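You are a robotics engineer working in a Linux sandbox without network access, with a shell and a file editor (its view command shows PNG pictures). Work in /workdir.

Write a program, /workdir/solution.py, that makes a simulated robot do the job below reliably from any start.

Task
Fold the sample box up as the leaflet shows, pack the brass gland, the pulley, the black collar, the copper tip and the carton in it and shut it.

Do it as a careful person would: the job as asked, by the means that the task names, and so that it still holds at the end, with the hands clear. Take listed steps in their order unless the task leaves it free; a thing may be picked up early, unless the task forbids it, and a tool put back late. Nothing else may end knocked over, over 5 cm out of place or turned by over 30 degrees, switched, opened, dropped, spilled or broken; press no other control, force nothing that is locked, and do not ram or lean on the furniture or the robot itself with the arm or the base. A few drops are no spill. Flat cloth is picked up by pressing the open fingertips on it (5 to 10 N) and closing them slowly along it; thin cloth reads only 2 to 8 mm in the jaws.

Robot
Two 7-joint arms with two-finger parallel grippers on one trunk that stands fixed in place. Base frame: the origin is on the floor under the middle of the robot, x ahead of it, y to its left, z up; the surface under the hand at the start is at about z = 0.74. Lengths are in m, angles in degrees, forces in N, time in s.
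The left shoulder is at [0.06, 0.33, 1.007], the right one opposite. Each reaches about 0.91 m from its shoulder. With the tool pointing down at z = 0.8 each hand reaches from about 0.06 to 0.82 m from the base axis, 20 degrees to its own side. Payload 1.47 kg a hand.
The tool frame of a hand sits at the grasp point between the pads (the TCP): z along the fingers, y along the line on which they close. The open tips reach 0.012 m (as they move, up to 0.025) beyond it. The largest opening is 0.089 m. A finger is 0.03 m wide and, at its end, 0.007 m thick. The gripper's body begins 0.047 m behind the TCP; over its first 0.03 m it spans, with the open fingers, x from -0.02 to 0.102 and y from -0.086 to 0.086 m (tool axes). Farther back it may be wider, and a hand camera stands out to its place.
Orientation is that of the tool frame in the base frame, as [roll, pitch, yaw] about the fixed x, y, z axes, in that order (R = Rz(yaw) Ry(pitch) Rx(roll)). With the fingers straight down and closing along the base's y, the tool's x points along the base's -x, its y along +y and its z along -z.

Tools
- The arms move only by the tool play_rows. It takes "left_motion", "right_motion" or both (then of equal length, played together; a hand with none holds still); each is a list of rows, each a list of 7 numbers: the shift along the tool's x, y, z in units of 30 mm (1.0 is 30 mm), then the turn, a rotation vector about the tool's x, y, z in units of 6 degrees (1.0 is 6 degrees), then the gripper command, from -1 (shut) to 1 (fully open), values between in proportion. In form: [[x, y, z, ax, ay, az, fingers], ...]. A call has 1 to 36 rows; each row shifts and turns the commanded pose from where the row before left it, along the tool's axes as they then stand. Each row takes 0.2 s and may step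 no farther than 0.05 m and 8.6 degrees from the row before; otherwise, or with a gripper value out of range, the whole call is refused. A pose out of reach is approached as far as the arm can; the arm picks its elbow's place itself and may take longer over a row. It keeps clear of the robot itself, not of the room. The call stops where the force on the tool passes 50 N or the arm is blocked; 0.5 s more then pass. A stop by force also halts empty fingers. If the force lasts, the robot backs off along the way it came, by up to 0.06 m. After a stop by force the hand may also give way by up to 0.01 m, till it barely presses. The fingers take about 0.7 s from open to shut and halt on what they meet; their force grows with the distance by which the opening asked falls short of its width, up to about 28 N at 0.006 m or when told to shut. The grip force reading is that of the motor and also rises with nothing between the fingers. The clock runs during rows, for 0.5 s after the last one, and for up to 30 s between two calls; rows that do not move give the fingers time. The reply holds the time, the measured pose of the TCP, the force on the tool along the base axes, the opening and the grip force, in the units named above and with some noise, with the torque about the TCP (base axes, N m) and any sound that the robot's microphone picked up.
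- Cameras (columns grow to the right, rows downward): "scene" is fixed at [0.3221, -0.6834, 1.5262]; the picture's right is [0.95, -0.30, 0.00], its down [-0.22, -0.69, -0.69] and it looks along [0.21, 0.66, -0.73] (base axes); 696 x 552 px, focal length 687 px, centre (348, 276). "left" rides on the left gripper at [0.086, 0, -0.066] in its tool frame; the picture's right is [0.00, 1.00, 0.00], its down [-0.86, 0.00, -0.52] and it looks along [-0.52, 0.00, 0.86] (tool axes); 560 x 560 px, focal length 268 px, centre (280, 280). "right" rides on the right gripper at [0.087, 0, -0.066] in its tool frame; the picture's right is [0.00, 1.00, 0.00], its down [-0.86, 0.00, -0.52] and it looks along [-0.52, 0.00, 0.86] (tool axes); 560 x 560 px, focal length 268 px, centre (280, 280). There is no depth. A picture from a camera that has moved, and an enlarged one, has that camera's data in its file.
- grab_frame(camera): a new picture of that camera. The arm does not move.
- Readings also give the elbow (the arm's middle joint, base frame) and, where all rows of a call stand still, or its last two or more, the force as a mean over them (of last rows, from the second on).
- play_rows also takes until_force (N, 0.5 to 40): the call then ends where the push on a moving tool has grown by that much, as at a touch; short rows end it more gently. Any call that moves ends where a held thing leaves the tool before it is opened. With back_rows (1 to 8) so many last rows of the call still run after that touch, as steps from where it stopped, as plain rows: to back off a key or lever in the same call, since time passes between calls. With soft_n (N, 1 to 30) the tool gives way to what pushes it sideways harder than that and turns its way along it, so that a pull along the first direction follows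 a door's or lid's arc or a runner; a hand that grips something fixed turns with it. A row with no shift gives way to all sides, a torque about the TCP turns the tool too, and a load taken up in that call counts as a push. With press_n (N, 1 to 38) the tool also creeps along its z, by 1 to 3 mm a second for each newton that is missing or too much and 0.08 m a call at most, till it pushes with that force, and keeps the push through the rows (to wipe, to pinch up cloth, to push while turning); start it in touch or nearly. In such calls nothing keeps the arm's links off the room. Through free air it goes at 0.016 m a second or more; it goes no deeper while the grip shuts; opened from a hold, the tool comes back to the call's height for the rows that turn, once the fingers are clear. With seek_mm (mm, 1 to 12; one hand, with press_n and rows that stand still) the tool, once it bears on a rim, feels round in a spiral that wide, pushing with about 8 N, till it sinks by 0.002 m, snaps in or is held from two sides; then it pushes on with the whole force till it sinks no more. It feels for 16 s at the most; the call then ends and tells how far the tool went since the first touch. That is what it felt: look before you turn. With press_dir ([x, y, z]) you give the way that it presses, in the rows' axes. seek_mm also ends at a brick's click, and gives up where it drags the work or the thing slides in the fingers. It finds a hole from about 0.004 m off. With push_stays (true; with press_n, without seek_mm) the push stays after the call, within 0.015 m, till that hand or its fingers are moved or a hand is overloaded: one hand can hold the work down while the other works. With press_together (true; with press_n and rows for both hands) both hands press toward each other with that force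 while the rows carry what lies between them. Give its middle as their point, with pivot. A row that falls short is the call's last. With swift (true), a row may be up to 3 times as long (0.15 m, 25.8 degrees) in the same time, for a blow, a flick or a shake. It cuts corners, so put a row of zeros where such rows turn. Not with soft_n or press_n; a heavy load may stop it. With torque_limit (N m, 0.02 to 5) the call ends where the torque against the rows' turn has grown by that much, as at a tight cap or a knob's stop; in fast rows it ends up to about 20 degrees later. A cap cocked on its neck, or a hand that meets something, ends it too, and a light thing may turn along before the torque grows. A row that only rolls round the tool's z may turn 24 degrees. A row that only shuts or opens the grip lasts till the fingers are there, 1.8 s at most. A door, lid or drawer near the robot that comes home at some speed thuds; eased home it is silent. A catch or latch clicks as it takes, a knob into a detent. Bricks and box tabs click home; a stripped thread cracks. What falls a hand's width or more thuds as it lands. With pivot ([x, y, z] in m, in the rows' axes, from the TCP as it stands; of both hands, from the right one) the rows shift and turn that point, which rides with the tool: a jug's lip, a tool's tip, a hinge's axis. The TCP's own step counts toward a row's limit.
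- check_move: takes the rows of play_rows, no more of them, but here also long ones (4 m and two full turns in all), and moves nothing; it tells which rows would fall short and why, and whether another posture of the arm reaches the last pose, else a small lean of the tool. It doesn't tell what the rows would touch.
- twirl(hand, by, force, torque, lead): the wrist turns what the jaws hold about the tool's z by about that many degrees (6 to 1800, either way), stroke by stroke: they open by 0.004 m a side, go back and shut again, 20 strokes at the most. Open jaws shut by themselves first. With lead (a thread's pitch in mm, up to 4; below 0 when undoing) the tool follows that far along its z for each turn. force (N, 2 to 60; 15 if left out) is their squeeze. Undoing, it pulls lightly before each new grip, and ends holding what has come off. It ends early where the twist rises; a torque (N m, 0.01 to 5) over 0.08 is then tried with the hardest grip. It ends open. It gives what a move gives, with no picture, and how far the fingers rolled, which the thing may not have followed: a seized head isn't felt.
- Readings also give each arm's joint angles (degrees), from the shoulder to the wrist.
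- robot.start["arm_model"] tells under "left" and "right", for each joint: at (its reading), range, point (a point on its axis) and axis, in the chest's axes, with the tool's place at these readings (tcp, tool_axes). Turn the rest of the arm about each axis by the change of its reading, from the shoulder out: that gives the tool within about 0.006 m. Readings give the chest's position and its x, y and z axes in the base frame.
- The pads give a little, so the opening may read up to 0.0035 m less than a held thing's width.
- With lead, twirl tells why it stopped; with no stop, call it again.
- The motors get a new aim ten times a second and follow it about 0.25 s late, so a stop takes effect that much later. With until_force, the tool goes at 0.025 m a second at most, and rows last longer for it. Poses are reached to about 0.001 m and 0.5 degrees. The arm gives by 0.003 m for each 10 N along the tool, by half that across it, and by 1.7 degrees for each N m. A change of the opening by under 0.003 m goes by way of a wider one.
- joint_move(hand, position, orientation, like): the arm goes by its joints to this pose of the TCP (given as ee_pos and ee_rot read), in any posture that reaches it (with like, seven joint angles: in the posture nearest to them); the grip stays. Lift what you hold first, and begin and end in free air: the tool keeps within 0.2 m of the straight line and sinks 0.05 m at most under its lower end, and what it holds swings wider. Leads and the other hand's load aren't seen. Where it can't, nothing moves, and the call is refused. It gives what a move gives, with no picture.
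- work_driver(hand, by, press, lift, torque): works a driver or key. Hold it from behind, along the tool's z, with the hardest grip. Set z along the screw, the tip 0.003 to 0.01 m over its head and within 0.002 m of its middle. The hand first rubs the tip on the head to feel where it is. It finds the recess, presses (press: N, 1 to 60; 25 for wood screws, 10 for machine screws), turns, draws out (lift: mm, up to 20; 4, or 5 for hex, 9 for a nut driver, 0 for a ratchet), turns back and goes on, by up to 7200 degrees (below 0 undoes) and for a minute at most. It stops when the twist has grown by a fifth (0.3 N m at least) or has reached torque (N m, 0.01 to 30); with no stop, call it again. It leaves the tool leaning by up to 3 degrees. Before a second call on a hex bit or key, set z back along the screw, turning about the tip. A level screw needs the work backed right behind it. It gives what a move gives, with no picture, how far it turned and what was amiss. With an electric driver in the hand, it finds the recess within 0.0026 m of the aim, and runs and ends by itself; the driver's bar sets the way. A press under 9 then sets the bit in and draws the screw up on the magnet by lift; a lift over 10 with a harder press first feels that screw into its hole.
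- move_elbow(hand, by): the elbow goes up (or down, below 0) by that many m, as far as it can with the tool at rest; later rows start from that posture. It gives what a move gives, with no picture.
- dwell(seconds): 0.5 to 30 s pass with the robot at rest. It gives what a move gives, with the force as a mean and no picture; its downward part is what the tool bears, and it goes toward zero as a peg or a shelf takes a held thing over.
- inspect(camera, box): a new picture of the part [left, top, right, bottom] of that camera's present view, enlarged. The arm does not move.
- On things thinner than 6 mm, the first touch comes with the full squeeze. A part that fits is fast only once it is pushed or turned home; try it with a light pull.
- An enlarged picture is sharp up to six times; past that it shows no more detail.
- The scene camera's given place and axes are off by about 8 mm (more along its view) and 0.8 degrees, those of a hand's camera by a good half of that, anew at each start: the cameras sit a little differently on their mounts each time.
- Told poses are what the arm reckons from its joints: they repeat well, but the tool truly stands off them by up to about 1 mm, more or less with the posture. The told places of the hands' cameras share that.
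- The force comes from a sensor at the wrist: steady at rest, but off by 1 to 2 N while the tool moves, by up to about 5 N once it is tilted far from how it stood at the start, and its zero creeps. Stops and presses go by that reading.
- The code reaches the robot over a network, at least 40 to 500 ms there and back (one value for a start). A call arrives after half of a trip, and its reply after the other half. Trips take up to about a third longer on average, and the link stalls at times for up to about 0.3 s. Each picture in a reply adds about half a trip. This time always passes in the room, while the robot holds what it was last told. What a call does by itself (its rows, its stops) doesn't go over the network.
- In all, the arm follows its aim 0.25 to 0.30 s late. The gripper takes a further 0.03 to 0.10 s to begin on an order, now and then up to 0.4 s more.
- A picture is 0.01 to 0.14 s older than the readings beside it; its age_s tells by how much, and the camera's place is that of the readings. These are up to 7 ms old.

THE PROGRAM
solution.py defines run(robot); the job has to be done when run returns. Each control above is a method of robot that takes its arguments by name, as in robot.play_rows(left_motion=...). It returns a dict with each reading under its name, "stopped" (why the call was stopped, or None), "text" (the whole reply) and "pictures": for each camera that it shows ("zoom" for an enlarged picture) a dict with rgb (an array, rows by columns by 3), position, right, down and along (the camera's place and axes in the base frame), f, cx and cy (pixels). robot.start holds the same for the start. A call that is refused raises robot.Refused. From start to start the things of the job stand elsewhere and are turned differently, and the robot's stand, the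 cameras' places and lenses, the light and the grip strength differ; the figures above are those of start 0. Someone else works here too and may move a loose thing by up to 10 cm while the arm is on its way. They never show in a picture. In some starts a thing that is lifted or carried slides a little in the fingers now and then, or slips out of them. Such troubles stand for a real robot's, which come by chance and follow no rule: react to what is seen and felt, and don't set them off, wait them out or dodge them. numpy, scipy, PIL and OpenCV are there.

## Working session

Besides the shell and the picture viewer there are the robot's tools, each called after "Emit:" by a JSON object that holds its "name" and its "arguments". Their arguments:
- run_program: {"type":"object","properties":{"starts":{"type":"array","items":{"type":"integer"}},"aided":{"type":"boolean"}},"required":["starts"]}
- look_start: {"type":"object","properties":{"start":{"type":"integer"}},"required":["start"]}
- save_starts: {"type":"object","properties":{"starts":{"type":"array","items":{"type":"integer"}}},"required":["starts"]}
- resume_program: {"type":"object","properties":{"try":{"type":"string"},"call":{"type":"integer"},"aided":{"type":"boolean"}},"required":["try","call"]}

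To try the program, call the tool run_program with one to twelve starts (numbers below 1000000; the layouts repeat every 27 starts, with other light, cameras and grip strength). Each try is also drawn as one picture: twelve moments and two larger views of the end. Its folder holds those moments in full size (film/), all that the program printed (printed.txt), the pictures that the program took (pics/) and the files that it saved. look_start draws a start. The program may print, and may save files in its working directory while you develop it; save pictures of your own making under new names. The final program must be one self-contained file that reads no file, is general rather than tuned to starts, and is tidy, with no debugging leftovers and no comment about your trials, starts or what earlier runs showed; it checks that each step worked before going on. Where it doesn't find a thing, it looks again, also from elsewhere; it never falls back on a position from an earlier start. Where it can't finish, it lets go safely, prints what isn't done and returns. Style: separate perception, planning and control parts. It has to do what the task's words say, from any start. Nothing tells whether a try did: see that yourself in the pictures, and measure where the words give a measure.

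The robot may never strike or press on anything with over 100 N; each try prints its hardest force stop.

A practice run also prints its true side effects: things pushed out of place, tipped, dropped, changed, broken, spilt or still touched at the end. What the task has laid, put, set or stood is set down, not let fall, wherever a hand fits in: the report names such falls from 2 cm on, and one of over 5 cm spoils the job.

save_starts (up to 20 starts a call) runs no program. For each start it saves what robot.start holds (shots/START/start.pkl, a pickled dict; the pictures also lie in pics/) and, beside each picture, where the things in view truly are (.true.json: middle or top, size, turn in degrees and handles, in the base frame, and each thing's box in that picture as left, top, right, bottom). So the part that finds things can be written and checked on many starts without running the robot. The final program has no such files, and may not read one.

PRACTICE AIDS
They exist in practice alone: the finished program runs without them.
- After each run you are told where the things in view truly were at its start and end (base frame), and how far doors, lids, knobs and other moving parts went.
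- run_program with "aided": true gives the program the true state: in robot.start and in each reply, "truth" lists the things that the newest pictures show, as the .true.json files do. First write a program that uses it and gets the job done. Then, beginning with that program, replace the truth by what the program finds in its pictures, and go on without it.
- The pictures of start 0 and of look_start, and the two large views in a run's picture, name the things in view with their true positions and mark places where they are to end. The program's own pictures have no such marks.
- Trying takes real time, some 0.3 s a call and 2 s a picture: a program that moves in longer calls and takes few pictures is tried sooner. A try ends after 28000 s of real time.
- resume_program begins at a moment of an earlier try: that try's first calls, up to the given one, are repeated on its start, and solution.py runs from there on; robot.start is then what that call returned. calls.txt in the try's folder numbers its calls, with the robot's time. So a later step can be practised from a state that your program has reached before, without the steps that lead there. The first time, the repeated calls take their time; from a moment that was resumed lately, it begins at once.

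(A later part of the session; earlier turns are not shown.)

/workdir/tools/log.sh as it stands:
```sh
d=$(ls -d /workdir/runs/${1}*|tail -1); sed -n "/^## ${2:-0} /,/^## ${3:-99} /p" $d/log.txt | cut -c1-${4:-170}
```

```bash
cd /workdir; for s in 0 6; do echo == $s; sh tools/log.sh 065_start$s 7 99 140 | sed -n '1p;8,24p'; done; echo; sh tools/log.sh 065_start0 7 99 140 | grep -A14 -m1 'FIT'; for s in 4 5; do sh tools/log.sh 065_start$s 7 8 140 | sed -n '9,21p' | grep -E 'R\(|P3'; done
```

```text
== 0
## 7 lock the front wall (resume at call 153)
160 315s R(-59,-15,53)g46.0 F(-2,0,2)   wt=12 iw=56 fw=91 box(2,2;0.6)  
161 321s R(-62,-14,26)g15.2 F(-0,-3,14)   wt=27 iw=132 rfe=90 lfe=90 rs=89 box(1,2;-0.0)  
162 322s R(-63,-14,25)g14.0 F(-1,-3,13)   wt=33 box(1,2;0.2)  
163 324s L(25,88,22)g30.0   wt=36 iw=129 box(1,2;0.2)  
164 325s L(41,88,80)g30.0   wt=39 box(1,2;-0.4)  
165 328s L(-61,61,60)g0.0 F(2,1,1)   wt=51 iw=125 box(1,2;-0.4)  
166 330s L(-64,60,52)g0.0 F(2,-1,33)  P30 wt=59 iw=120 box(1,2;0.1 tilt1)  
167 332s R(-64,-14,22)g16.4 F(2,-1,0)   wt=84 iw=81 fw=88 box(0,2;-0.6)  
168 334s R(-64,-14,22)g16.4 F(2,-1,1)    box(0,2;-0.6)  
169 335s R(-65,-14,22)g17.2 F(2,-0,-1)    box(-1,1;-0.7)  
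170 337s R(-65,-14,22)g16.0 F(3,1,-0)   wt=82 iw=83 box(-1,1;-0.7)  
171 338s R(-65,-14,22)g16.4 F(1,-0,1)    box(-1,1;-0.7)  
172 340s R(-65,-14,22)g15.6 F(3,1,-0)   iw=85 box(-1,1;-0.7)  
173 341s R(-65,-13,22)g16.0    box(-1,1;-0.9)  
174 342s R(-65,-13,22)g15.6 F(1,0,2)   wt=80 ls=88 box(-1,1;-0.9)  
175 344s R(-65,-14,22)g16.0    box(-1,1;-0.9)  
176 345s R(-65,-14,22)g15.6   iw=87 box(-1,1;-0.9)  
== 6
## 7 lock the front wall (resume at call 182)
189 346s R(-59,-15,53)g46.1 F(-2,-0,2)   wt=12 iw=59 fw=91 rfe=98 box(1,0;0.5)  
190 352s R(-62,-15,26)g14.9 F(-3,-4,15)   wt=30 iw=131 rfe=90 lfe=90 rs=88 box(-0,0;0.2)  
191 353s R(-64,-15,25)g13.2 F(-3,-3,12)   wt=39 iw=128 box(-0,0;0.2)  
192 354s L(25,87,22)g30.0   wt=46 iw=126 box(-0,0;0.2)  
193 356s L(40,87,80)g30.0   wt=53 iw=124 box(1,0;0.1)  
194 358s L(-62,60,60)g0.0   wt=58 iw=121 box(-0,0;0.3)  
195 360s L(-66,61,51)g0.0 F(5,0,30)  P30 wt=60 box(-0,0;0.3 tilt1)  
196 362s R(-65,-15,22)g16.3 F(2,-0,-0)   wt=85 iw=80 fw=88 box(-2,0;-0.5)  
197 363s R(-65,-15,22)g16.3 F(2,-1,-0)    box(-2,0;-0.5)  
198 364s R(-66,-15,22)g16.8    box(-2,-1;-0.5)  
199 365s R(-65,-15,22)g15.6 F(1,-3,-0)   wt=82 iw=84 box(-2,-1;-0.5)  
200 367s R(-66,-14,22)g16.1    box(-2,-1;-0.7)  
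201 368s R(-66,-14,22)g14.4 F(-1,-1,2)   wt=78 iw=91 ls=88 box(-2,-1;-0.7)  
202 369s R(-66,-15,22)g14.9    box(-2,-1;-0.5)  
203 371s R(-66,-15,22)g14.4    box(-2,-1;-0.5)  
204 372s R(-66,-14,21)g14.9    box(-2,-1;-0.5)  
205 373s R(-66,-14,21)g14.4    box(-2,-1;-0.5)  

   FIT True n440 a0.92 [459.1 188.1   0.4] {'left side': 82, 'right side': 82, 'front wall': 61, 'inner wall': 91}  box(1,-1;0.5)
207 399s L(31,130,130)g0.0 R(-173,-130,131)g47.6    box(1,-1;0.4)  
208 401s R(-168,-15,110)g47.6    box(1,-1;0.4)  
209 402s L(41,86,81)g46.0    box(1,-1;0.4)  
210 403s L(25,87,24)g46.0    box(1,-1;0.4)  
211 405s L(25,87,22)g2.8   ls=90 box(1,1;-0.1)  
212 406s R(-168,-15,54)g47.6    box(1,2;-0.1)  
213 411s R(-60,-13,56)g48.4 F(-3,-0,4)   iw=60 wt=46 fw=72 rfe=108 lfe=89 box(3,2;0.3)  
214 417s R(-68,-11,36)g44.4 F(-11,-9,28)   iw=88 wt=36 fw=52 rfe=126 lfe=109 rs=89 box(10,6;0.9 tilt2)  
215 418s R(-68,-11,36)g44.4 F(-11,-8,27)   rfe=124 lfe=106 box(10,6;0.9 tilt2)  
216 420s R(-65,-15,26)g76.0   iw=74 wt=38 rfe=97 lfe=94 rs=76 box(1,1;-0.1)  
217 421s R(-65,-15,86)g76.0    box(1,1;-0.1)  
PRINT lock the front wall: the inner wall has not come down
218 423s L(25,87,22)g16.8   ls=79 box(1,-0;0.0)  
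219 424s L(25,87,150)g16.8   ls=77 box(1,-1;-0.0)  
186 341s R(-61,-14,25)g16.0 F(-0,-4,16)   wt=26 iw=134 rfe=90 lfe=90 rs=89 box(0,1;0.2)  
187 342s R(-62,-14,24)g15.0 F(-0,-2,13)   wt=33 iw=131 box(0,1;-0.0)  
191 349s L(-65,61,52)g0.0 F(3,-3,32)  P30 wt=60 iw=120 box(-1,1;0.1 tilt1)  
192 350s R(-66,-14,20)g11.6   wt=71 iw=105 box(-1,1;-0.6 tilt1)  
193 352s R(-67,-14,20)g9.2   iw=108 ls=88 box(-1,1;-0.1 tilt1)  
194 353s R(-66,-14,19)g10.5 F(-1,-0,-1)   wt=88 iw=93 box(-1,2;0.4 tilt1)  heard: click, click 
197 357s R(-66,-14,28)g75.5   wt=86 fw=89 box(-1,2;0.1)  
198 358s R(-67,-15,85)g75.5    box(-1,2;0.1)  
167 304s R(-63,-14,26)g15.9 F(-3,-4,16)   wt=27 iw=131 rfe=90 lfe=90 rs=88 box(-0,-0;0.1)  
168 306s R(-64,-15,25)g14.0 F(-3,-3,13)   wt=36 iw=129 box(-0,-0;0.1)  
172 313s L(-66,61,52)g0.0 F(2,1,33)  P30 wt=60 iw=120 box(1,-0;-0.0 tilt1)  
173 315s R(-65,-14,21)g11.1   wt=71 iw=105 ls=88 box(1,-0;-0.2)  
174 316s R(-66,-14,21)g9.2 F(-2,0,-0)   iw=109 box(1,-0;-0.2 tilt1)  
175 318s R(-66,-14,21)g10.5 F(-2,0,-1)   wt=86 iw=94 fw=89 box(1,-0;0.1 tilt1)  heard: click, click 
178 322s R(-65,-14,29)g75.9    box(1,-0;-0.2)  
179 323s R(-65,-15,85)g75.9    box(1,-0;-0.2)  
```

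```bash
cd /workdir && ls runs/065_start0; sed -n '166,168p' runs/065_start0/calls.txt | cut -c1-400; sh tools/log.sh 065_start5 0 99 150 | grep -E -B4 -A1 'PRINT' | head -100
```

```text
calls.txt
film
film.png
log.txt
pics
printed.txt
solution.py
state0.pkl
state1.pkl
state2.pkl
state3.pkl
state4.pkl
state5.pkl
state6.pkl
state7.pkl
166 330.5 s play_rows
167 332.5 s play_rows
168 333.7 s play_rows
15 31s L(541,203,38)g0.0 R(530,-23,38)g0.0    box(0,-1;-0.0)  
16 33s L(542,203,6)g0.0 R(532,-23,6)g0.0    box(0,-1;-0.0)  
17 35s L(543,203,3)g0.0 F(-6,1,17) R(532,-23,3)g0.0 F(-6,-5,18)  P18  box(2,-0;-0.0)  
18 36s L(537,202,3)g0.0 R(526,-23,4)g0.0 F(-1,-1,1) stopped in row 6 (right hand): the force on the tool passed its limit at 50 N (the reading P18  bo
PRINT make room to fold: stopped in row 6 (right hand): the force on the tool passed its limit at 50 N (the readings are from after the stop); the com
19 38s L(537,202,150)g0.0    box(-6,2;-0.2)  
--
294 533s L(226,259,12)g72.1    box(-0,-0;0.4)  
295 535s L(225,259,7)g47.5    box(-0,-0;0.4)  
296 536s L(226,258,64)g36.7    box(-0,-0;0.4) held[ -1.7 -10.9  51.9] t6 
297 537s L(221,259,63)g0.0 F(-3,0,-1) LEFT-TOOL   box(-0,-0;0.4) held[  4.5 -10.7  52.9] t0 
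PRINT pack the pulley: the pulley left the fingers
298 538s L(224,258,152)g0.0    box(-0,-0;0.4) held[  0.7 -11.7 141.9] t0 
--
311 558s L(226,269,54)g71.6    box(-0,-0;0.4)  
312 560s L(226,270,12)g71.6    box(-0,-0;0.4)  
313 562s L(226,269,8)g47.3 F(-1,0,2)    box(-0,-0;0.4)  
314 564s L(226,270,63)g0.0 LEFT-TOOL   box(-0,-0;0.4) held[-6.9 -1.6 53.3] t0 
PRINT pack the pulley: the pulley left the fingers
315 565s L(226,270,151)g0.0    box(-0,-0;0.4) held[ -7.2  -1.8 140.7] t0 
--
362 649s L(-2,-56,39)g45.1    box(-0,-1;0.1)  
363 650s L(-2,-56,100)g45.1    box(-0,-1;0.1)  
364 653s L(-60,1,109)g79.9    box(-0,-1;0.1)  
   SPOT black collar False False n54 a0.89
PRINT pack the black collar: the black collar is not seen in the box
366 655s L(-60,1,150)g79.9    box(-0,-1;0.1)  
--
445 783s L(-51,0,52)g71.6    box(0,-1;0.2)  
446 784s L(-50,0,134)g71.6    box(0,-1;0.4)  
447 785s R(112,-10,20)g69.9    box(0,-1;0.2)  
448 787s L(-51,43,134)g71.6 R(113,-10,68)g69.9    box(0,-1;0.2)  right hand out of reach, approached as far as the arm can: row 2 (row 2: joint 1 at i
PRINT shut the lid: the left hand does not reach a pose
449 788s L(-51,43,151)g71.6    box(0,-1;0.2)  
450 788s R(114,-11,83)g69.9    box(0,-1;0.2)  right hand out of reach, approached as far as the arm can: row 1 (row 1: joint 1 at its end (1 is at the
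PRINT while taking the hands clear: the right hand does not reach a pose
451 790s L(-51,43,150)g71.6 R(115,-13,100)g69.9    box(0,-1;0.2)  right hand out of reach, approached as far as the arm can: row 1 (row 1: joint 1 at 
PRINT shut the lid: the left hand does not reach a pose
452 791s L(-51,43,150)g71.6    box(0,-1;0.2)  
453 792s R(116,-14,118)g69.9    box(0,-1;0.2)  right hand out of reach, approached as far as the arm can: row 1 (row 1: joint 1 at its end (1 is at th
PRINT while taking the hands clear: the right hand does not reach a pose
454 794s L(-51,43,150)g71.6 R(117,-15,128)g69.9    box(0,-1;0.2)  right hand out of reach, approached as far as the arm can: row 1 (row 1: joint 1 at 
PRINT shut the lid: the left hand does not reach a pose
455 795s L(-51,43,150)g71.6    box(0,-1;0.2)  
456 796s R(118,-17,137)g69.9    box(0,-1;0.2)  right hand out of reach, approached as far as the arm can: row 1 (row 1: joint 1 at its end (1 is at th
PRINT while taking the hands clear: the right hand does not reach a pose
457 798s L(-51,130,150)g71.6 R(118,-130,137)g69.9   ls=90 box(0,-1;0.3)  
```

```bash
cd /workdir && wc -l src/*.py && cat src/5_control.py
```

```text
   90 src/1_base.py
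   94 src/2_models.py
  312 src/3_perception.py
  418 src/4_planning.py
  240 src/5_control.py
  505 src/6_job.py
 1659 total
# ======================================================================================================
# Control
# ======================================================================================================

MAX_ROWS = 36
MAX_TURN = 8.0
GIVE = 0.55


class Slipped(Trouble):
    """A part left the fingers."""


class Arms:
    """Turns poses in the base frame into rows, and keeps track of where each hand has been told to be."""

    def __init__(self, robot):
        self.robot, self.reply = robot, robot.start
        self.aim = {hand: self.measured(hand) for hand in HANDS}
        self.force_zero = {hand: np.zeros(3) for hand in HANDS}
        self.carrying = None
        self.clicks = 0

    def measured(self, hand):
        return Pose(1000 * vec(*self.reply[hand + "_ee_pos"]),
                    Rotation.from_euler("xyz", self.reply[hand + "_ee_rot"], degrees=True).as_matrix(),
                    min(1000 * self.reply[hand + "_finger_gap"], 89))

    def force(self, hand):
        return vec(*self.reply[hand + "_ft_force"]) - self.force_zero[hand]

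    def picture(self, hand):
        return self.robot.grab_frame(camera=hand)["pictures"][hand]

    def steps(self, hand, poses, stride, free):
        """Cuts the way through the poses into rows. In free air the hand turns the way its wrist allows."""
        last, way = self.aim[hand], []
        joint = SIGN[hand] * self.reply[hand + "_joint angles"][6]
        twisted = joint + wrap(twist(hand, last) - joint)
        for pose in poses:
            (lean, side), (next_lean, next_side) = lean_and_heading(last.axes), lean_and_heading(pose.axes)
            roll = wrap(next_side - side)
            twisted += roll - wrap(heading(wrist_offset(hand, pose)) - heading(wrist_offset(hand, last)))
            if free and abs(twisted) > 180:
                roll, twisted = roll - 360 * np.sign(twisted), wrap(twisted)
            bend = np.linalg.norm(next_lean - lean)
            count = int(max(np.linalg.norm(pose.tcp - last.tcp) / stride, (abs(roll) + bend) / MAX_TURN)) + 1
            for t in np.arange(1, count + 1) / count:
                tilt = Rotation.from_rotvec(np.radians(lean + t * (next_lean - lean))).as_matrix()
                way.append(Pose(last.tcp + t * (pose.tcp - last.tcp), tilt @ tool_axes(bearing(side + t * roll)),
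                                last.gap + t * (pose.gap - last.gap)))
            last = pose
        gap = self.aim[hand].gap
        for index, pose in enumerate(way):
            gap = pose.gap if abs(pose.gap - gap) > 3.05 or pose.gap == 0 else gap
            way[index] = pose._replace(gap=gap)
        return way

    def rows(self, hand, way):
        rows = []
        for last, pose in zip([self.aim[hand]] + way, way):
            rotation = Rotation.from_matrix(last.axes.T @ pose.axes).as_rotvec(degrees=True)
            rows.append([*((pose.tcp - last.tcp) @ last.axes / 30), *(rotation / 6), min(pose.gap / 44.5 - 1, 1)])
        return np.array(rows).tolist()

    def play(self, paths, stride=40, free=False, **options):
        """Moves the hands through their poses. Tells whether a touch that was asked for ended the move."""
        ways = {hand: self.steps(hand, poses, stride, free) for hand, poses in paths.items()}
        length = max(map(len, ways.values())) + free
        ways = {hand: way + way[-1:] * (length - len(way)) for hand, way in ways.items()}
        done = 0
        while done < length:
            batch = {hand: way[done:done + MAX_ROWS] for hand, way in ways.items()}
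            try:
                self.reply = self.robot.play_rows(
                    **{hand + "_motion": self.rows(hand, way) for hand, way in batch.items()}, **options)
            except self.robot.Refused as refusal:
                raise Trouble(f"a move was refused: {refusal}") from refusal
            self.clicks += sum(heard.count("click") for heard in re.findall("heard:.*", self.reply["text"]))
            stop = self.reply["stopped"]
            if not stop:
                for hand, way in batch.items():
                    self.arrive(hand, way[-1], free and done + MAX_ROWS >= length, options)
                done += MAX_ROWS
                continue
            row = int((re.findall(r"row (\d+)", stop) or [1])[0])
            touched = "as much as was asked" in stop
            for hand, way in batch.items():
                self.halt(hand, way[:row], touched)
            if touched:
                return True
            if "held thing left" not in stop:
                raise Trouble(stop)
            if self.carrying:
                raise Slipped(f"the {self.carrying} left the fingers")
            return self.play({hand: way[done + row - 1:] for hand, way in ways.items()}, stride, free, **options)
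        return False

    def arrive(self, hand, target, free, options):
        """Corrects the reckoning of the told pose by the measured one, where that can be done."""
        measured, force = self.measured(hand), self.force(hand)
        miss = measured.tcp - target.tcp
        self.aim[hand] = target
        if "press_n" in options:
            direction = target.axes @ options["press_dir"]
            self.aim[hand] = shifted(target, direction * (direction @ (miss - GIVE * force)))
        elif "out of reach" in self.reply["text"] and np.linalg.norm(miss) > 5:
            self.aim[hand] = measured._replace(gap=target.gap)
            raise Trouble(f"the {hand} hand does not reach a pose")
        elif free:
            self.force_zero[hand] = self.force_zero[hand] + force
            error = Rotation.from_matrix(target.axes.T @ measured.axes).as_rotvec()
            trust = 1 if np.linalg.norm(miss) > 1.2 else 0.3
            self.aim[hand] = Pose(target.tcp + trust * miss,
                                  target.axes @ Rotation.from_rotvec(0.3 * error).as_matrix(), target.gap)
        elif np.linalg.norm(miss - GIVE * force) > 2 + 0.4 * np.linalg.norm(force):
            self.aim[hand] = shifted(target, miss - GIVE * force)

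    def halt(self, hand, way, on_line):
        """After a stop the told pose is the measured one or, after a touch, the nearest one on the way."""
        measured, nearest = self.measured(hand), []
        for last, pose in zip([self.aim[hand]] + way, way):
            leg = pose.tcp - last.tcp
            nearest.append(shifted(pose, -leg * np.clip((pose.tcp - measured.tcp) @ leg / max(leg @ leg, 1e-9), 0, 1)))
        self.aim[hand] = (min(nearest, key=lambda pose: np.linalg.norm(pose.tcp - measured.tcp)) if on_line
                          else measured._replace(gap=way[-1].gap))

    def travel(self, frame, **paths):
        """Moves one hand or both through free air."""
        self.play({hand: [placed(frame, pose) for pose in poses] for hand, poses in paths.items()}, 45, True)


class Hand:
    """One hand, with poses and directions given in a frame on the table."""

    def __init__(self, arms, name, frame):
        self.arms, self.name, self.frame = arms, name, frame

    def local(self, pose):
        return Pose(self.frame.to_local(pose.tcp), self.frame.axes.T @ pose.axes, pose.gap)

    @property
    def aim(self):
        return self.local(self.arms.aim[self.name])

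    @property
    def pose(self):
        return self.local(self.arms.measured(self.name))

    @property
    def force(self):
        return self.arms.force(self.name) @ self.frame.axes

    def travel(self, *poses):
        self.arms.travel(self.frame, **{self.name: poses})

    def move(self, *poses, stride=40, **options):
        return self.arms.play({self.name: [placed(self.frame, pose) for pose in poses]}, stride, **options)

    def feel(self, shift, force):
        """Moves slowly, at most that far, and tells whether it touched something."""
        return self.move(shifted(self.aim, shift), stride=4, until_force=force)

    def press(self, direction, force, poses=None, **options):
        direction = (direction / np.linalg.norm(direction)) @ self.aim.axes
        self.move(*(poses or [self.aim] * 6), press_n=force, press_dir=direction.tolist(), **options)

    def grip(self, gap):
        self.move(*[self.aim._replace(gap=gap)] * 2)
        return self.pose.gap

    def rise(self, height):
        self.travel(raised(self.aim, max(height, tip_of(self.aim)[2])))

    @contextmanager
    def holding_down(self, pose, force, brace=0 * U, height=CARD):
        """Presses the card on the table, braced toward a side. The press is slanted toward the shoulder,
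        because the arm gives away from it under the load."""
        self.travel(raised(pose, 85), pose)
        outward = bearing(heading(wrist_offset(self.name, self.arms.aim[self.name])) - self.frame.yaw)
        direction = -W - 0.55 * outward + 0.2 * brace
        self.press(direction, force / np.linalg.norm(direction), [self.aim] * 8, push_stays=True)
        if not height - 5 < tip_of(self.pose)[2] < tip_of(pose)[2] or self.force[2] < force / 2:
            raise Trouble("the card is not held down")
        yield
        self.move(shifted(pose, -5 * direction), stride=10)
        self.rise(85)

    def pinch(self, pose, opening, thickness):
        """Comes along the fingers, shuts them, and checks that they hold that much card."""
        self.travel(shifted(pose, -60 * pose.axes[:, 2], opening))
        self.move(pose._replace(gap=opening), stride=20)
        self.shut_on(thickness)

    def shut_on(self, thickness):
        gap = self.grip(0)
        if not thickness - 1.6 < gap < thickness + 2.5:
            raise Trouble(f"the fingers hold {gap:.1f} mm instead of {thickness:.0f} mm of card")

    def unpinch(self, opening=30, distance=60):
        self.grip(opening)
        self.travel(shifted(self.aim, -distance * self.aim.axes[:, 2]))

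    def lift_edge(self, crease, camera, angle):
        """Presses a pad on a panel's free edge and lifts it by friction. Gives the crease where it was felt."""
        start = edge_pose(crease, camera, angle)
        self.travel(raised(start, 80), raised(start, 36))
        if not self.feel(-39 * W, 2) or tip_of(self.pose, crease.outward)[2] > 2.5:
            raise Trouble("the fingertip does not find the table beside the card")
        self.move(shifted(self.aim, -0.5 * W))
        if not self.feel(-16 * crease.outward, 5):
            raise Trouble("the fingertip does not find the card's edge")
        self.press(-crease.outward, 13)
        felt = (tip_of(self.pose, crease.outward) - crease.hinge) @ crease.outward - crease.length * cos(angle)
        crease = crease._replace(hinge=crease.hinge + np.clip(felt + 1, -6, 6) * crease.outward)

        def edge(a):
            return crease.length * (crease.outward * cos(a) + W * sin(a))
        for low, high in itertools.pairwise(np.linspace(angle, 60, 5)):
            arc = [shifted(self.aim, edge(a) - edge(low)) for a in np.linspace(low, high, 5)[1:]]
            self.press(-edge((low + high) / 2), 13, arc)
            if np.linalg.norm(tip_of(self.pose, crease.outward) - crease.hinge) < crease.length - 9:
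                raise Trouble("the card's edge slid off the pad")
        self.travel(shifted(self.aim, 38 * crease.outward))
        return crease

    def fold_over(self, crease, camera, angle, limit, force):
        """Folds a panel from `angle` on past upright, so that it springs back to about upright."""
        if angle < 22:
            crease, angle = self.lift_edge(crease, camera, angle), 28
        else:
            self.travel(raised(shifted(pad_push(crease, camera, angle), 14 * crease.outward), 80))
        self.move(shifted(pad_push(crease, camera, angle), 8 * crease.outward))
        self.move(*[pad_push(crease, camera, a) for a in np.append(np.arange(angle, limit, 8), limit)])
        if force:
            self.press(-crease.outward * sin(limit) + W * cos(limit), force)
        self.move(*[pad_push(crease, camera, a, 26) for a in np.linspace(limit - 10, 0.42 * limit, 7)])
        self.rise(80)
```

```bash
cd /workdir && cat src/6_job.py
```

```text
# ======================================================================================================
# The job
# ======================================================================================================

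TRIES = 4
LOOKS = 4
STROKES = 8
CARRY_HEIGHT = 58
TRAVEL_HEIGHT = 150


class Scene:
    """What is known of the table, the box and the parts, and the looks that keep it up to date."""

    def __init__(self, arms):
        self.arms = arms
        self.eyes = {hand: Eye() for hand in HANDS}
        self.table = self.box = None
        self.folds, self.parts = {}, {}
        self.springy = set()

    def view(self, hand):
        screens = [solid @ pose.axes.T + pose.tcp
                   for pose in map(self.arms.measured, HANDS) for solid in gripper_solids(pose.gap)]
        return View(self.arms.picture(hand), self.eyes[hand], screens)

    def views_from(self, frame, pose_of):
        self.arms.travel(frame, **{hand: [pose_of(hand)] for hand in HANDS})
        return [self.view(hand) for hand in HANDS]

    def overview(self, aside=0):
        """Six views from high above the table."""
        self.arms.travel(ROOM, **{hand: [raised(Hand(self.arms, hand, ROOM).aim, 320)] for hand in HANDS})
        return [view for x, camera in ((550, U), (550, -U), (340, -U)) for view in self.views_from(
            ROOM, lambda hand: Pose(vec(x, (225 + aside) * SIGN[hand], 340), tool_axes(camera), 89))]

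    def survey(self, aside):
        views = self.overview(aside)
        for eye in self.eyes.values():
            eye.learn_colours([view for view in views if view.eye is eye])
        rough = search_box(views, {})
        if rough is None:
            raise Trouble("the blank is not seen")
        self.box, fit = calibrate(views, rough, 4)
        self.table = find_table(views, self.box)
        if fit.agreement < 0.5 or self.table is None:
            raise Trouble("the blank and the table are not seen clearly")
        self.parts = {}
        for name in PARTS:
            self.spot(name, views)
        for name in PARTS:
            if name not in self.parts:
                self.search(name)

    def calibrate_closely(self, u):
        views = [view for inward in (False, True)
                 for view in self.views_from(self.box, lambda hand: watch_pose(hand, u, inward))]
        self.locate_box(views)
        self.box, _ = calibrate(views, self.box, 2)

    def watch(self, u, creases=()):
        """Looks at the box from both sides: where it is, and how far these creases are folded."""
        inward = "lid" not in self.folds
        self.locate_box(self.views_from(self.box, lambda hand: watch_pose(hand, u, inward)), creases)

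    def locate_box(self, views, creases=()):
        if not self.fit(views, self.box, creases):
            if not self.fit(views, search_box(views, self.folds), creases):
                views = self.overview()
                if not self.fit(views, search_box(views, self.folds), creases):
                    raise Trouble("the box is not found")

    def fit(self, views, rough, creases):
        if rough is None:
            return False
        place, folds = fit_box(views, rough, self.folds, searches=(16, 8))[0], dict(self.folds)
        for name in creases:
            folds[name] = measure_fold(views, place, folds, name)
        place, angles, fit = fit_box(views, place, folds, sorted(self.springy.union(creases)))
        if fit.agreement > 0.5 and fit.count > 40:
            self.box, self.folds = place._replace(yaw=wrap(place.yaw)), {**folds, **angles}
            return True
        return False

    def solids(self, without=None):
        """Everything on the table that a hand has to keep clear of."""
        return (standing_solids(self.table) + [self.box.to_base(solid) for solid in joined(box_solids(self.folds))]
                + [solid for name, place in self.parts.items() if name != without
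                   for solid in part_solids(name, place, self.floor(place))])

    def floor(self, place):
        """The height of what a part at this place stands on."""
        point = self.box.to_local(place.to_base(np.zeros(3)))
        flat = [solid for solid in joined(box_solids(self.folds)) if solid[:, 2].max() < 2 * CARD]
        return CARD if clearance(point, flat) <= 0 else 0.0

    def spot(self, name, views, near=None):
        """Finds a part in these views, anywhere on the table or near a place."""
        table = self.table
        grid = Grid.around(near.xy, 150) if near else Grid(table.near, table.far, table.right, table.left)
        others = [part_solids(other, place)[0] for other, place in self.parts.items() if other != name]
        allowed = ~grown(grid.fill(table.obstacles + others), 1) & (grid.x > table.near - 5)
        place = search_part(views, name, grid, allowed)
        if place is None:
            return False
        view = min(views, key=lambda view: np.linalg.norm(view.position[:2] - place.xy))
        fitted, fit = fit_part(view, name, place, self.floor(place))
        self.parts[name] = fitted if fit.count > 8 and fit.agreement > 0.3 else place
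        return True

    def search(self, name):
        """Looks for a part all over the table."""
        if not any(self.spot(name, self.overview(aside)) for aside in (0, 150, -60)):
            raise Trouble(f"the {name} is not found")


class Job:
    def __init__(self, robot):
        self.arms = Arms(robot)
        self.scene = Scene(self.arms)
        self.stations = self.station = None

    def steps(self):
        """The leaflet's steps in its order; the lid's wings and flap are creased while it still lies flat."""
        steps = [("find the blank and the parts", self.survey), ("make room to fold", self.make_room)]
        steps += [(f"fold the {hand} side up", partial(self.fold_side, hand)) for hand in HANDS]
        steps += [(f"fold the {hand} ears in", partial(self.fold_ears, hand)) for hand in HANDS[::-1]]
        steps += [("raise the front wall", self.raise_front), ("lock the front wall", self.lock_front),
                  ("pull the box nearer", partial(self.drag_to, 1))]
        steps += [(f"crease the {hand} wing", partial(self.fold_wing, hand)) for hand in HANDS]
        steps += [("crease the flap", self.fold_flap), ("raise the back wall", self.raise_back),
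                  ("set the box ready for packing", partial(self.drag_to, 2))]
        steps += [(f"pack the {name}", partial(self.pack, name)) for name in SLOTS]
        return steps + [("shut the lid", self.shut_lid)]

    def carry_out(self, title, step):
        """Runs a step until its own checks pass. Tells whether they did."""
        for _ in range(TRIES):
            try:
                step()
                return True
            except Trouble as trouble:
                print(f"{title}: {trouble}")
                self.recover()
        return False

    def recover(self):
        """Lets go, takes the hands clear and looks at the box again."""
        try:
            self.let_go()
            if self.station:
                self.watch(*self.scene.springy)
        except Trouble as trouble:
            print(f"while taking the hands clear: {trouble}")

    def let_go(self):
        for hand in self.hands(ROOM):
            if self.arms.carrying and hand.aim.gap == 0 and hand.pose.gap > 20:
                hand.feel((3 - tip_of(hand.aim)[2]) * W, 3)
                self.arms.carrying = None
            if hand.aim.gap == 0 and hand.pose.gap > 1.5:
                hand.grip(hand.pose.gap + 14)
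            hand.rise(TRAVEL_HEIGHT)
        self.arms.carrying = None

    def leave(self):
        self.let_go()
        self.spread()
        self.arms.travel(ROOM, **{hand: [rest_pose(hand)] for hand in HANDS})

    def hands(self, frame=None, first="left"):
        return [Hand(self.arms, name, frame or self.scene.box) for name in (first, OTHER[first])]

    def spread(self):
        """Lifts the hands and moves them apart, so that they can turn."""
        paths = {}
        for hand in self.hands(self.scene.box if self.station else ROOM):
            s, above = SIGN[hand.name], raised(hand.aim, max(tip_of(hand.aim)[2], 135))
            paths[hand.name] = [above, shifted(above, s * V * max(130 - s * above.tcp[1], 0))]
        self.arms.travel(hand.frame, **paths)

    def watch(self, *creases):
        self.spread()
        self.scene.watch(self.station.watch_u, creases)

    def stand_by(self, **poses):
        """Takes each hand beside the box, high up, turned as for the pose it will go to."""
        self.arms.travel(self.scene.box, **{hand: [
            tip_pose((min(pose.tcp[0], 150), 130 * SIGN[hand], 130), pose.axes, pose.gap)]
            for hand, pose in poses.items()})

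    def expect(self, crease, angle, least):
        """Looks whether a crease that was just folded has come to rest near that angle."""
        self.scene.folds[crease] = angle
        self.scene.springy.add(crease)
        self.watch(crease)
        if self.scene.folds[crease] < least:
            raise Trouble(f"the {crease} stands at {self.scene.folds[crease]:.0f} degrees only")

    # --- getting ready ------------------------------------------------------------------------------------

    def survey(self):
        self.scene.survey(0 if self.scene.box is None else 60)
        self.stations = choose_stations(self.scene.table, self.scene.box)

    def make_room(self):
        scene, goal = self.scene, self.stations[0].place
        self.clear(work_area(self.stations) + swept_area(plan_slide(scene.box, goal, scene.table)))
        self.slide(goal)
        scene.calibrate_closely(self.stations[0].watch_u)
        self.station = self.stations[0]

    def clear(self, area):
        """Puts aside the parts that stand in the area, and those that only a leaning hand reaches."""
        scene = self.scene
        while True:
            grasps = {name: self.plan_grasp(name) for name, place in scene.parts.items()}
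            due = [name for name, grasp in grasps.items() if grasp.lean or clearance(
                np.vstack(part_solids(name, scene.parts[name])), area) < 0]
            if not due:
                return
            name = max(due, key=lambda name: clearance(
                gripper_points(placed(ROOM, grasps[name].pose)), scene.solids(name)))
            self.park(name, area)

    def slide(self, goal):
        """Slides the flat blank to its place, stroke by stroke, under the shut fingertips of both hands."""
        scene = self.scene
        for _ in range(STROKES):
            self.spread()
            x, y, _ = np.clip(scene.box.to_base(56 * U), (380, -120, 0), (540, 120, 0))
            scene.locate_box(scene.views_from(
                ROOM, lambda hand: Pose(vec(x, y + 130 * SIGN[hand], 230), tool_axes(U), 88)))
            if np.linalg.norm(scene.box.xy - goal.xy) < 8 and abs(scene.box.yaw) < 2.5:
                return
            way = plan_slide(scene.box, goal, scene.table)
            stroke = plan_stroke(way, scene.table)
            self.arms.play({name: [raised(poses[0], TABLE_Z + h) for h in (80, 38)] for name, poses in stroke.items()},
                           45, True)
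            if self.arms.play({name: [shifted(poses[0], 3 * W)] for name, poses in stroke.items()}, until_force=4):
                raise Trouble("something lies on the blank")
            pressing = dict(press_n=18, press_dir=[0, 0, 1])
            self.arms.play({name: [self.arms.aim[name]] * 7 for name in HANDS}, **pressing)
            self.arms.play({name: [raised(pose, tip_of(self.arms.aim[name])[2]) for pose in poses]
                            for name, poses in stroke.items()}, 6, **pressing)
            self.arms.play({name: [shifted(self.arms.aim[name], 15 * W)] for name in HANDS})
            scene.box = way[len(stroke["left"]) - 1]
        raise Trouble("the blank does not follow the fingers")

    def drag_to(self, stage):
        """Moves the box by its front wall."""
        goal = self.stations[stage].place
        if np.linalg.norm(self.scene.box.xy - goal.xy) > 8 or abs(self.scene.box.yaw) > 3:
            grip, hand = double_wall_grip(0, 20), self.hands()[1]
            self.arms.travel(self.scene.box, left=[shifted(watch_pose("left", 0), 150 * V)])
            hand.pinch(grip, 40, 3 * CARD)
            self.scene.box, hand = goal, Hand(self.arms, "right", goal)
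            hand.move(grip, stride=20)
            hand.unpinch(40)
        self.station = self.stations[stage]
        self.watch()
        if np.linalg.norm(self.scene.box.xy - goal.xy) > 12:
            raise Trouble("the box has not come to its place")

    # --- folding ------------------------------------------------------------------------------------------

    def fold_panel(self, name, crease, camera, holding, limit, force):
        """One hand holds the card down, the other folds a panel over."""
        pusher, holder = self.hands(first=name.split()[0] if name != "flap" else "left")
        self.stand_by(**{pusher.name: edge_pose(crease, camera), holder.name: holding})
        pusher.travel(raised(edge_pose(crease, camera), 110))
        angle = self.scene.folds.setdefault(name, 0)
        self.scene.springy.add(name)
        with holder.holding_down(holding, 28, crease.outward):
            pusher.fold_over(crease, camera, max(angle, 0), limit, force)

    def fold_side(self, hand):
        self.fold_panel(f"{hand} side", SIDE[hand], U, holder_pose(OTHER[hand], 0), 138, 20)
        self.scene.folds.update({f"{hand} front ear": -8, f"{hand} back ear": -8})
        self.expect(f"{hand} side", 78, 64)

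    def fold_ears(self, side):
        hand, holder = self.hands(first=side)
        holding, folds = holder_pose(holder.name, 0), self.scene.folds
        self.stand_by(**{side: holding._replace(gap=48), holder.name: holding})
        with holder.holding_down(holding, 25):
            for end, ear in ((-1, f"{side} front ear"), (1, f"{side} back ear")):
                if folds[ear] < 85:
                    sweep, pinch, release = ear_poses(side, end, folds[f"{side} side"])
                    hand.travel(raised(sweep[0], 80), sweep[0])
                    hand.move(*sweep[1:], pinch)
                    hand.shut_on(2 * CARD)
                    hand.move(release[0], *release)
                    folds[ear] = 92
        self.watch()

    def raise_front(self):
        """Creases the inner wall and then, gripping it, the front wall."""
        holder, hand = self.hands()
        folds = self.scene.folds
        self.stand_by(left=front_holder_pose(), right=edge_pose(INNER_WALL, -V))
        hand.travel(raised(edge_pose(INNER_WALL, -V), 110))
        self.scene.springy |= {"front wall", "inner wall"}
        folds.update({name: max(folds.get(name, 0), 0) for name in ("front wall", "inner wall")})
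        with holder.holding_down(front_holder_pose(), 40, -U):
            if folds["inner wall"] < 15:
                hand.lift_edge(INNER_WALL, -V, folds["inner wall"])
            else:
                hand.travel(raised(shifted(inner_wall_push(24, 60), -14 * U), 80))
            hand.move(shifted(inner_wall_push(24, 60), -8 * U))
            hand.move(*[inner_wall_push(angle, 60 if angle < 60 else 50) for angle in range(24, 81, 8)])
            hand.move(*[inner_wall_grip(6, 78, gap) for gap in (40, 28, 16, 6, 0)])
            hand.shut_on(CARD)
            arc = [(6, 78), (20, 72), (40, 60), (60, 48), (74, 38), (84, 28)]
            hand.move(*[inner_wall_grip(*angles) for angles in arc + [(70, 34), (46, 38)]], stride=6)
            hand.unpinch(30, 40)
        folds.update({"wall top": 7, "inner wall": 36})
        self.expect("front wall", 36, 15)

    def lock_front(self):
        """With one side held upright, the front wall stops at its edge and leaves the other side free to follow."""
        holder, hand = self.hands()
        holding, way, folds = side_grip(holder.name, 25, 22, U, 15), roll_over_poses(), self.scene.folds
        self.stand_by(left=holding, right=way[0])
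        hand.travel(raised(way[0], 110))
        holder.pinch(holding, 46, CARD)
        self.arms.clicks = 0
        try:
            hand.travel(way[0])
            hand.move(*way[1:5], stride=6)
            folds.update({"front wall": 50, "wall top": 22, "inner wall": 70})
            hand.move(*way[5:], double_wall_grip(-15, 17), stride=2.5)
            if not 2.5 * CARD < hand.grip(0) < 6 * CARD:
                raise Trouble("the inner wall has not come down")
            holder.unpinch()
            self.press_tabs_home()
        finally:
            hand.unpinch(76)
        folds.update({"front wall": 90, "wall top": 88, "inner wall": 92, "left side": 90, "right side": 90})
        self.scene.springy.clear()
        self.watch()

    def press_tabs_home(self):
        """While one hand pinches the double wall and eases off, the other presses on its top."""
        frame = self.scene.box
        outer_face = tip_of(self.hands()[1].pose, -U)[0]
        self.scene.box = Place(*frame.to_base((outer_face - DOUBLE_WALL_U + 1.5 * CARD) * U)[:2], frame.yaw)
        presser, hand = self.hands()
        with presser.holding_down(latch_pose(), 35, height=48):
            for gap in (10, 9.6, 10.4, 9.2, 11) * 3:
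                hand.move(*[hand.aim._replace(gap=max(gap, hand.pose.gap))] * 4)
                if self.arms.clicks >= 2:
                    return
                hand.grip(0)
        raise Trouble("the tabs do not click into their slots")

    def fold_wing(self, hand):
        self.fold_panel(f"{hand} wing", WING[hand], U, holder_pose(OTHER[hand], 190), 140, 25)
        self.expect(f"{hand} wing", 91, 82)

    def fold_flap(self):
        """The flap is creased less than the wings: its spring against the front wall will hold the lid shut."""
        self.fold_panel("flap", FLAP, V, flap_holder_pose(), 118, 0)
        self.expect("flap", 57, 40)

    def raise_back(self):
        hand, holder = self.hands()
        holding = side_grip(holder.name, -32, 18, -U, -8)
        self.stand_by(**{hand.name: wing_grip(hand.name, 0), holder.name: holding})
        holder.pinch(holding, 40, CARD)
        hand.pinch(wing_grip(hand.name, 0), 40, CARD)
        hand.move(*[wing_grip(hand.name, angle) for angle in [*range(5, 96, 5), *range(90, 39, -10)]])
        hand.unpinch()
        holder.unpinch()
        self.station = self.station._replace(watch_u=0)
        self.expect("back wall", 31, 20)

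    # --- moving the parts ---------------------------------------------------------------------------------

    def work_alone(self, name):
        """Gives this hand the table: the other one goes to its rest."""
        hand, other = self.hands(ROOM, name)
        if np.linalg.norm(other.aim.tcp - rest_pose(other.name).tcp) > 10:
            other.travel(raised(other.aim, max(tip_of(other.aim)[2], TRAVEL_HEIGHT)), rest_pose(other.name))
        hand.rise(TRAVEL_HEIGHT)
        return hand

    def plan_grasp(self, name):
        place = self.scene.parts[name]
        return plan_grasp(name, place, self.scene.floor(place), self.scene.solids(name))

    def pick(self, name):
        """Looks at a part from just above until it is where it was thought to be, and lifts it."""
        scene, part = self.scene, PARTS[name]
        for _ in range(LOOKS):
            grasp, believed = self.plan_grasp(name), scene.parts[name]
            hand, pose = self.work_alone(grasp.hand), grasp.pose._replace(gap=grasp.opening)
            hand.travel(raised(pose, TRAVEL_HEIGHT), raised(pose, 75))
            if not scene.spot(name, [scene.view(hand.name)], believed):
                scene.search(name)
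            found = scene.parts[name]
            roll = wrap(found.yaw - believed.yaw, part.period) if part.period else 0
            if np.linalg.norm(found.xy - believed.xy) < 6 and abs(roll) < 10:
                break
        else:
            raise Trouble(f"the {name} is not seen steadily")
        pose = Pose(pose.tcp + (*(found.xy - believed.xy), 0), turn(W, roll) @ pose.axes, pose.gap)
        hand.move(raised(pose, 55))
        if hand.move(pose, until_force=4) and hand.pose.tcp[2] > pose.tcp[2] + 3:
            raise Trouble(f"the fingers touch something beside the {name}")
        if not part.width - 5 < hand.grip(0) < part.width + 7:
            raise Trouble(f"the {name} is not in the fingers")
        self.arms.carrying = name
        hand.move(shifted(hand.aim, (CARRY_HEIGHT - scene.floor(found)) * W), stride=20)
        return hand, shifted(pose, -scene.floor(found) * W, 0)

    def put_down(self, hand, name, way, pose):
        """Carries the part along a way and lowers it till it stands."""
        try:
            hand.travel(*[raised(p, CARRY_HEIGHT + GRIP_HEIGHT[name])._replace(gap=0) for p in way + [pose]])
            if hand.pose.gap < PARTS[name].width - 5:
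                raise Slipped(f"the {name} left the fingers")
            height = np.inf
            while hand.move(shifted(pose, -5 * W, 0), until_force=2.5) and hand.pose.tcp[2] < height - 1.5:
                height = hand.pose.tcp[2]
                if height < pose.tcp[2] + 2:
                    break
        finally:
            self.scene.parts[name] = Place(*hand.frame.to_base(tip_of(hand.pose))[:2],
                                           hand.frame.yaw + lean_and_heading(hand.pose.axes)[1])
        if hand.pose.tcp[2] > pose.tcp[2] + 10:
            return False
        self.arms.carrying = None
        hand.grip(hand.pose.gap + 7)
        hand.move(shifted(hand.aim, 30 * W), stride=15)
        hand.rise(100)
        return True

    def set_aside(self, hand, name, pose, area):
        scene = self.scene
        others = [solid for other, place in scene.parts.items() if other != name for solid in part_solids(other, place)]
        spot = parking_spot(hand.name, tip_of(pose)[:2], scene.table, area, others)
        if not self.put_down(hand, name, [], shifted(pose, (*(spot - tip_of(pose)[:2]), 0))):
            raise Trouble(f"something is in the way of the {name}")

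    def park(self, name, area):
        hand, pose = self.pick(name)
        self.set_aside(hand, name, pose, area)

    def pack(self, name):
        scene, slot = self.scene, SLOTS[name]
        hand, _ = self.pick(name)
        hand, pose = Hand(self.arms, hand.name, scene.box), slot_pose(hand.name, name, scene.box)
        u, v, _ = hand.aim.tcp
        way = [] if abs(v) < 90 and u < 90 else [hand.aim._replace(tcp=vec(u, np.sign(v) * max(abs(v), 190), 0)),
                                                 pose._replace(tcp=vec(slot.u, np.sign(v) * 170, 0))]
        if not self.put_down(hand, name, way, pose):
            raise Trouble(f"the {name} does not go down into the box")
        hand.travel(Pose(vec(-60, 0, 125), tool_axes(U), 80))
        if not scene.spot(name, [scene.view(hand.name)], scene.parts[name]):
            raise Trouble(f"the {name} is not seen in the box")
        miss = np.linalg.norm(scene.box.to_local(scene.parts[name].to_base(np.zeros(3)))[:2] - slot[:2])
        if miss > 6:
            raise Trouble(f"the {name} stands {miss:.0f} mm off its place")

    # --- shutting -----------------------------------------------------------------------------------------

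    def shut_lid(self):
        self.watch()
        pusher, holder = self.hands()
        folds = self.scene.folds
        back, start = folds["back wall"], folds["back wall"] + folds.setdefault("lid", 0)
        way = [lid_push(np.interp(angle, (start, start + 69), (back, 89)), angle) for angle in np.arange(start, 137, 5)]
        holding, backstop = side_grip(holder.name, -25, 35, U, -45), backstop_pose()
        self.stand_by(left=way[0], right=holding)
        holder.pinch(holding, 30, CARD)
        pusher.travel(raised(pusher.aim, 190), raised(shifted(way[0], 22 * U), 190), shifted(way[0], 14 * U))
        self.scene.springy.add("lid")
        pusher.move(*way)
        holder.unpinch(20, 50)
        holder.travel(tip_pose((-40, -170, 90), tool_axes(U, -U, 20), 30), shifted(backstop, (25, -160, 45)),
                      shifted(backstop, (25, 0, 6)))
        holder.move(backstop, stride=10)
        pusher.move(*[lid_push(89, angle) for angle in (142, 148, 155)])
        for pose in tuck_poses():
            pusher.move(pose, pose)
            if np.linalg.norm(pusher.force) > 20:
                raise Trouble("the lid does not go down")
        pusher.move(shifted(pusher.aim, 15 * W), stride=8)
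        pusher.rise(135)
        holder.travel(shifted(holder.aim, 25 * U))
        folds.update({"back wall": 88, "flap": 90, "left wing": 90, "right wing": 90})
        self.scene.springy = {"back wall"}
        self.expect("lid", 92, 0)
        if self.scene.folds["back wall"] + self.scene.folds["lid"] < 176:
            raise Trouble("the lid has sprung up again")


def run(robot):
    job = Job(robot)
    left_to_do = job.steps()
    while left_to_do and job.carry_out(*left_to_do[0]):
        left_to_do.pop(0)
    job.carry_out("take the hands clear", job.leave)
    print("Not done: " + "; ".join(title for title, _ in left_to_do) if left_to_do else "The box is packed and shut.")
```

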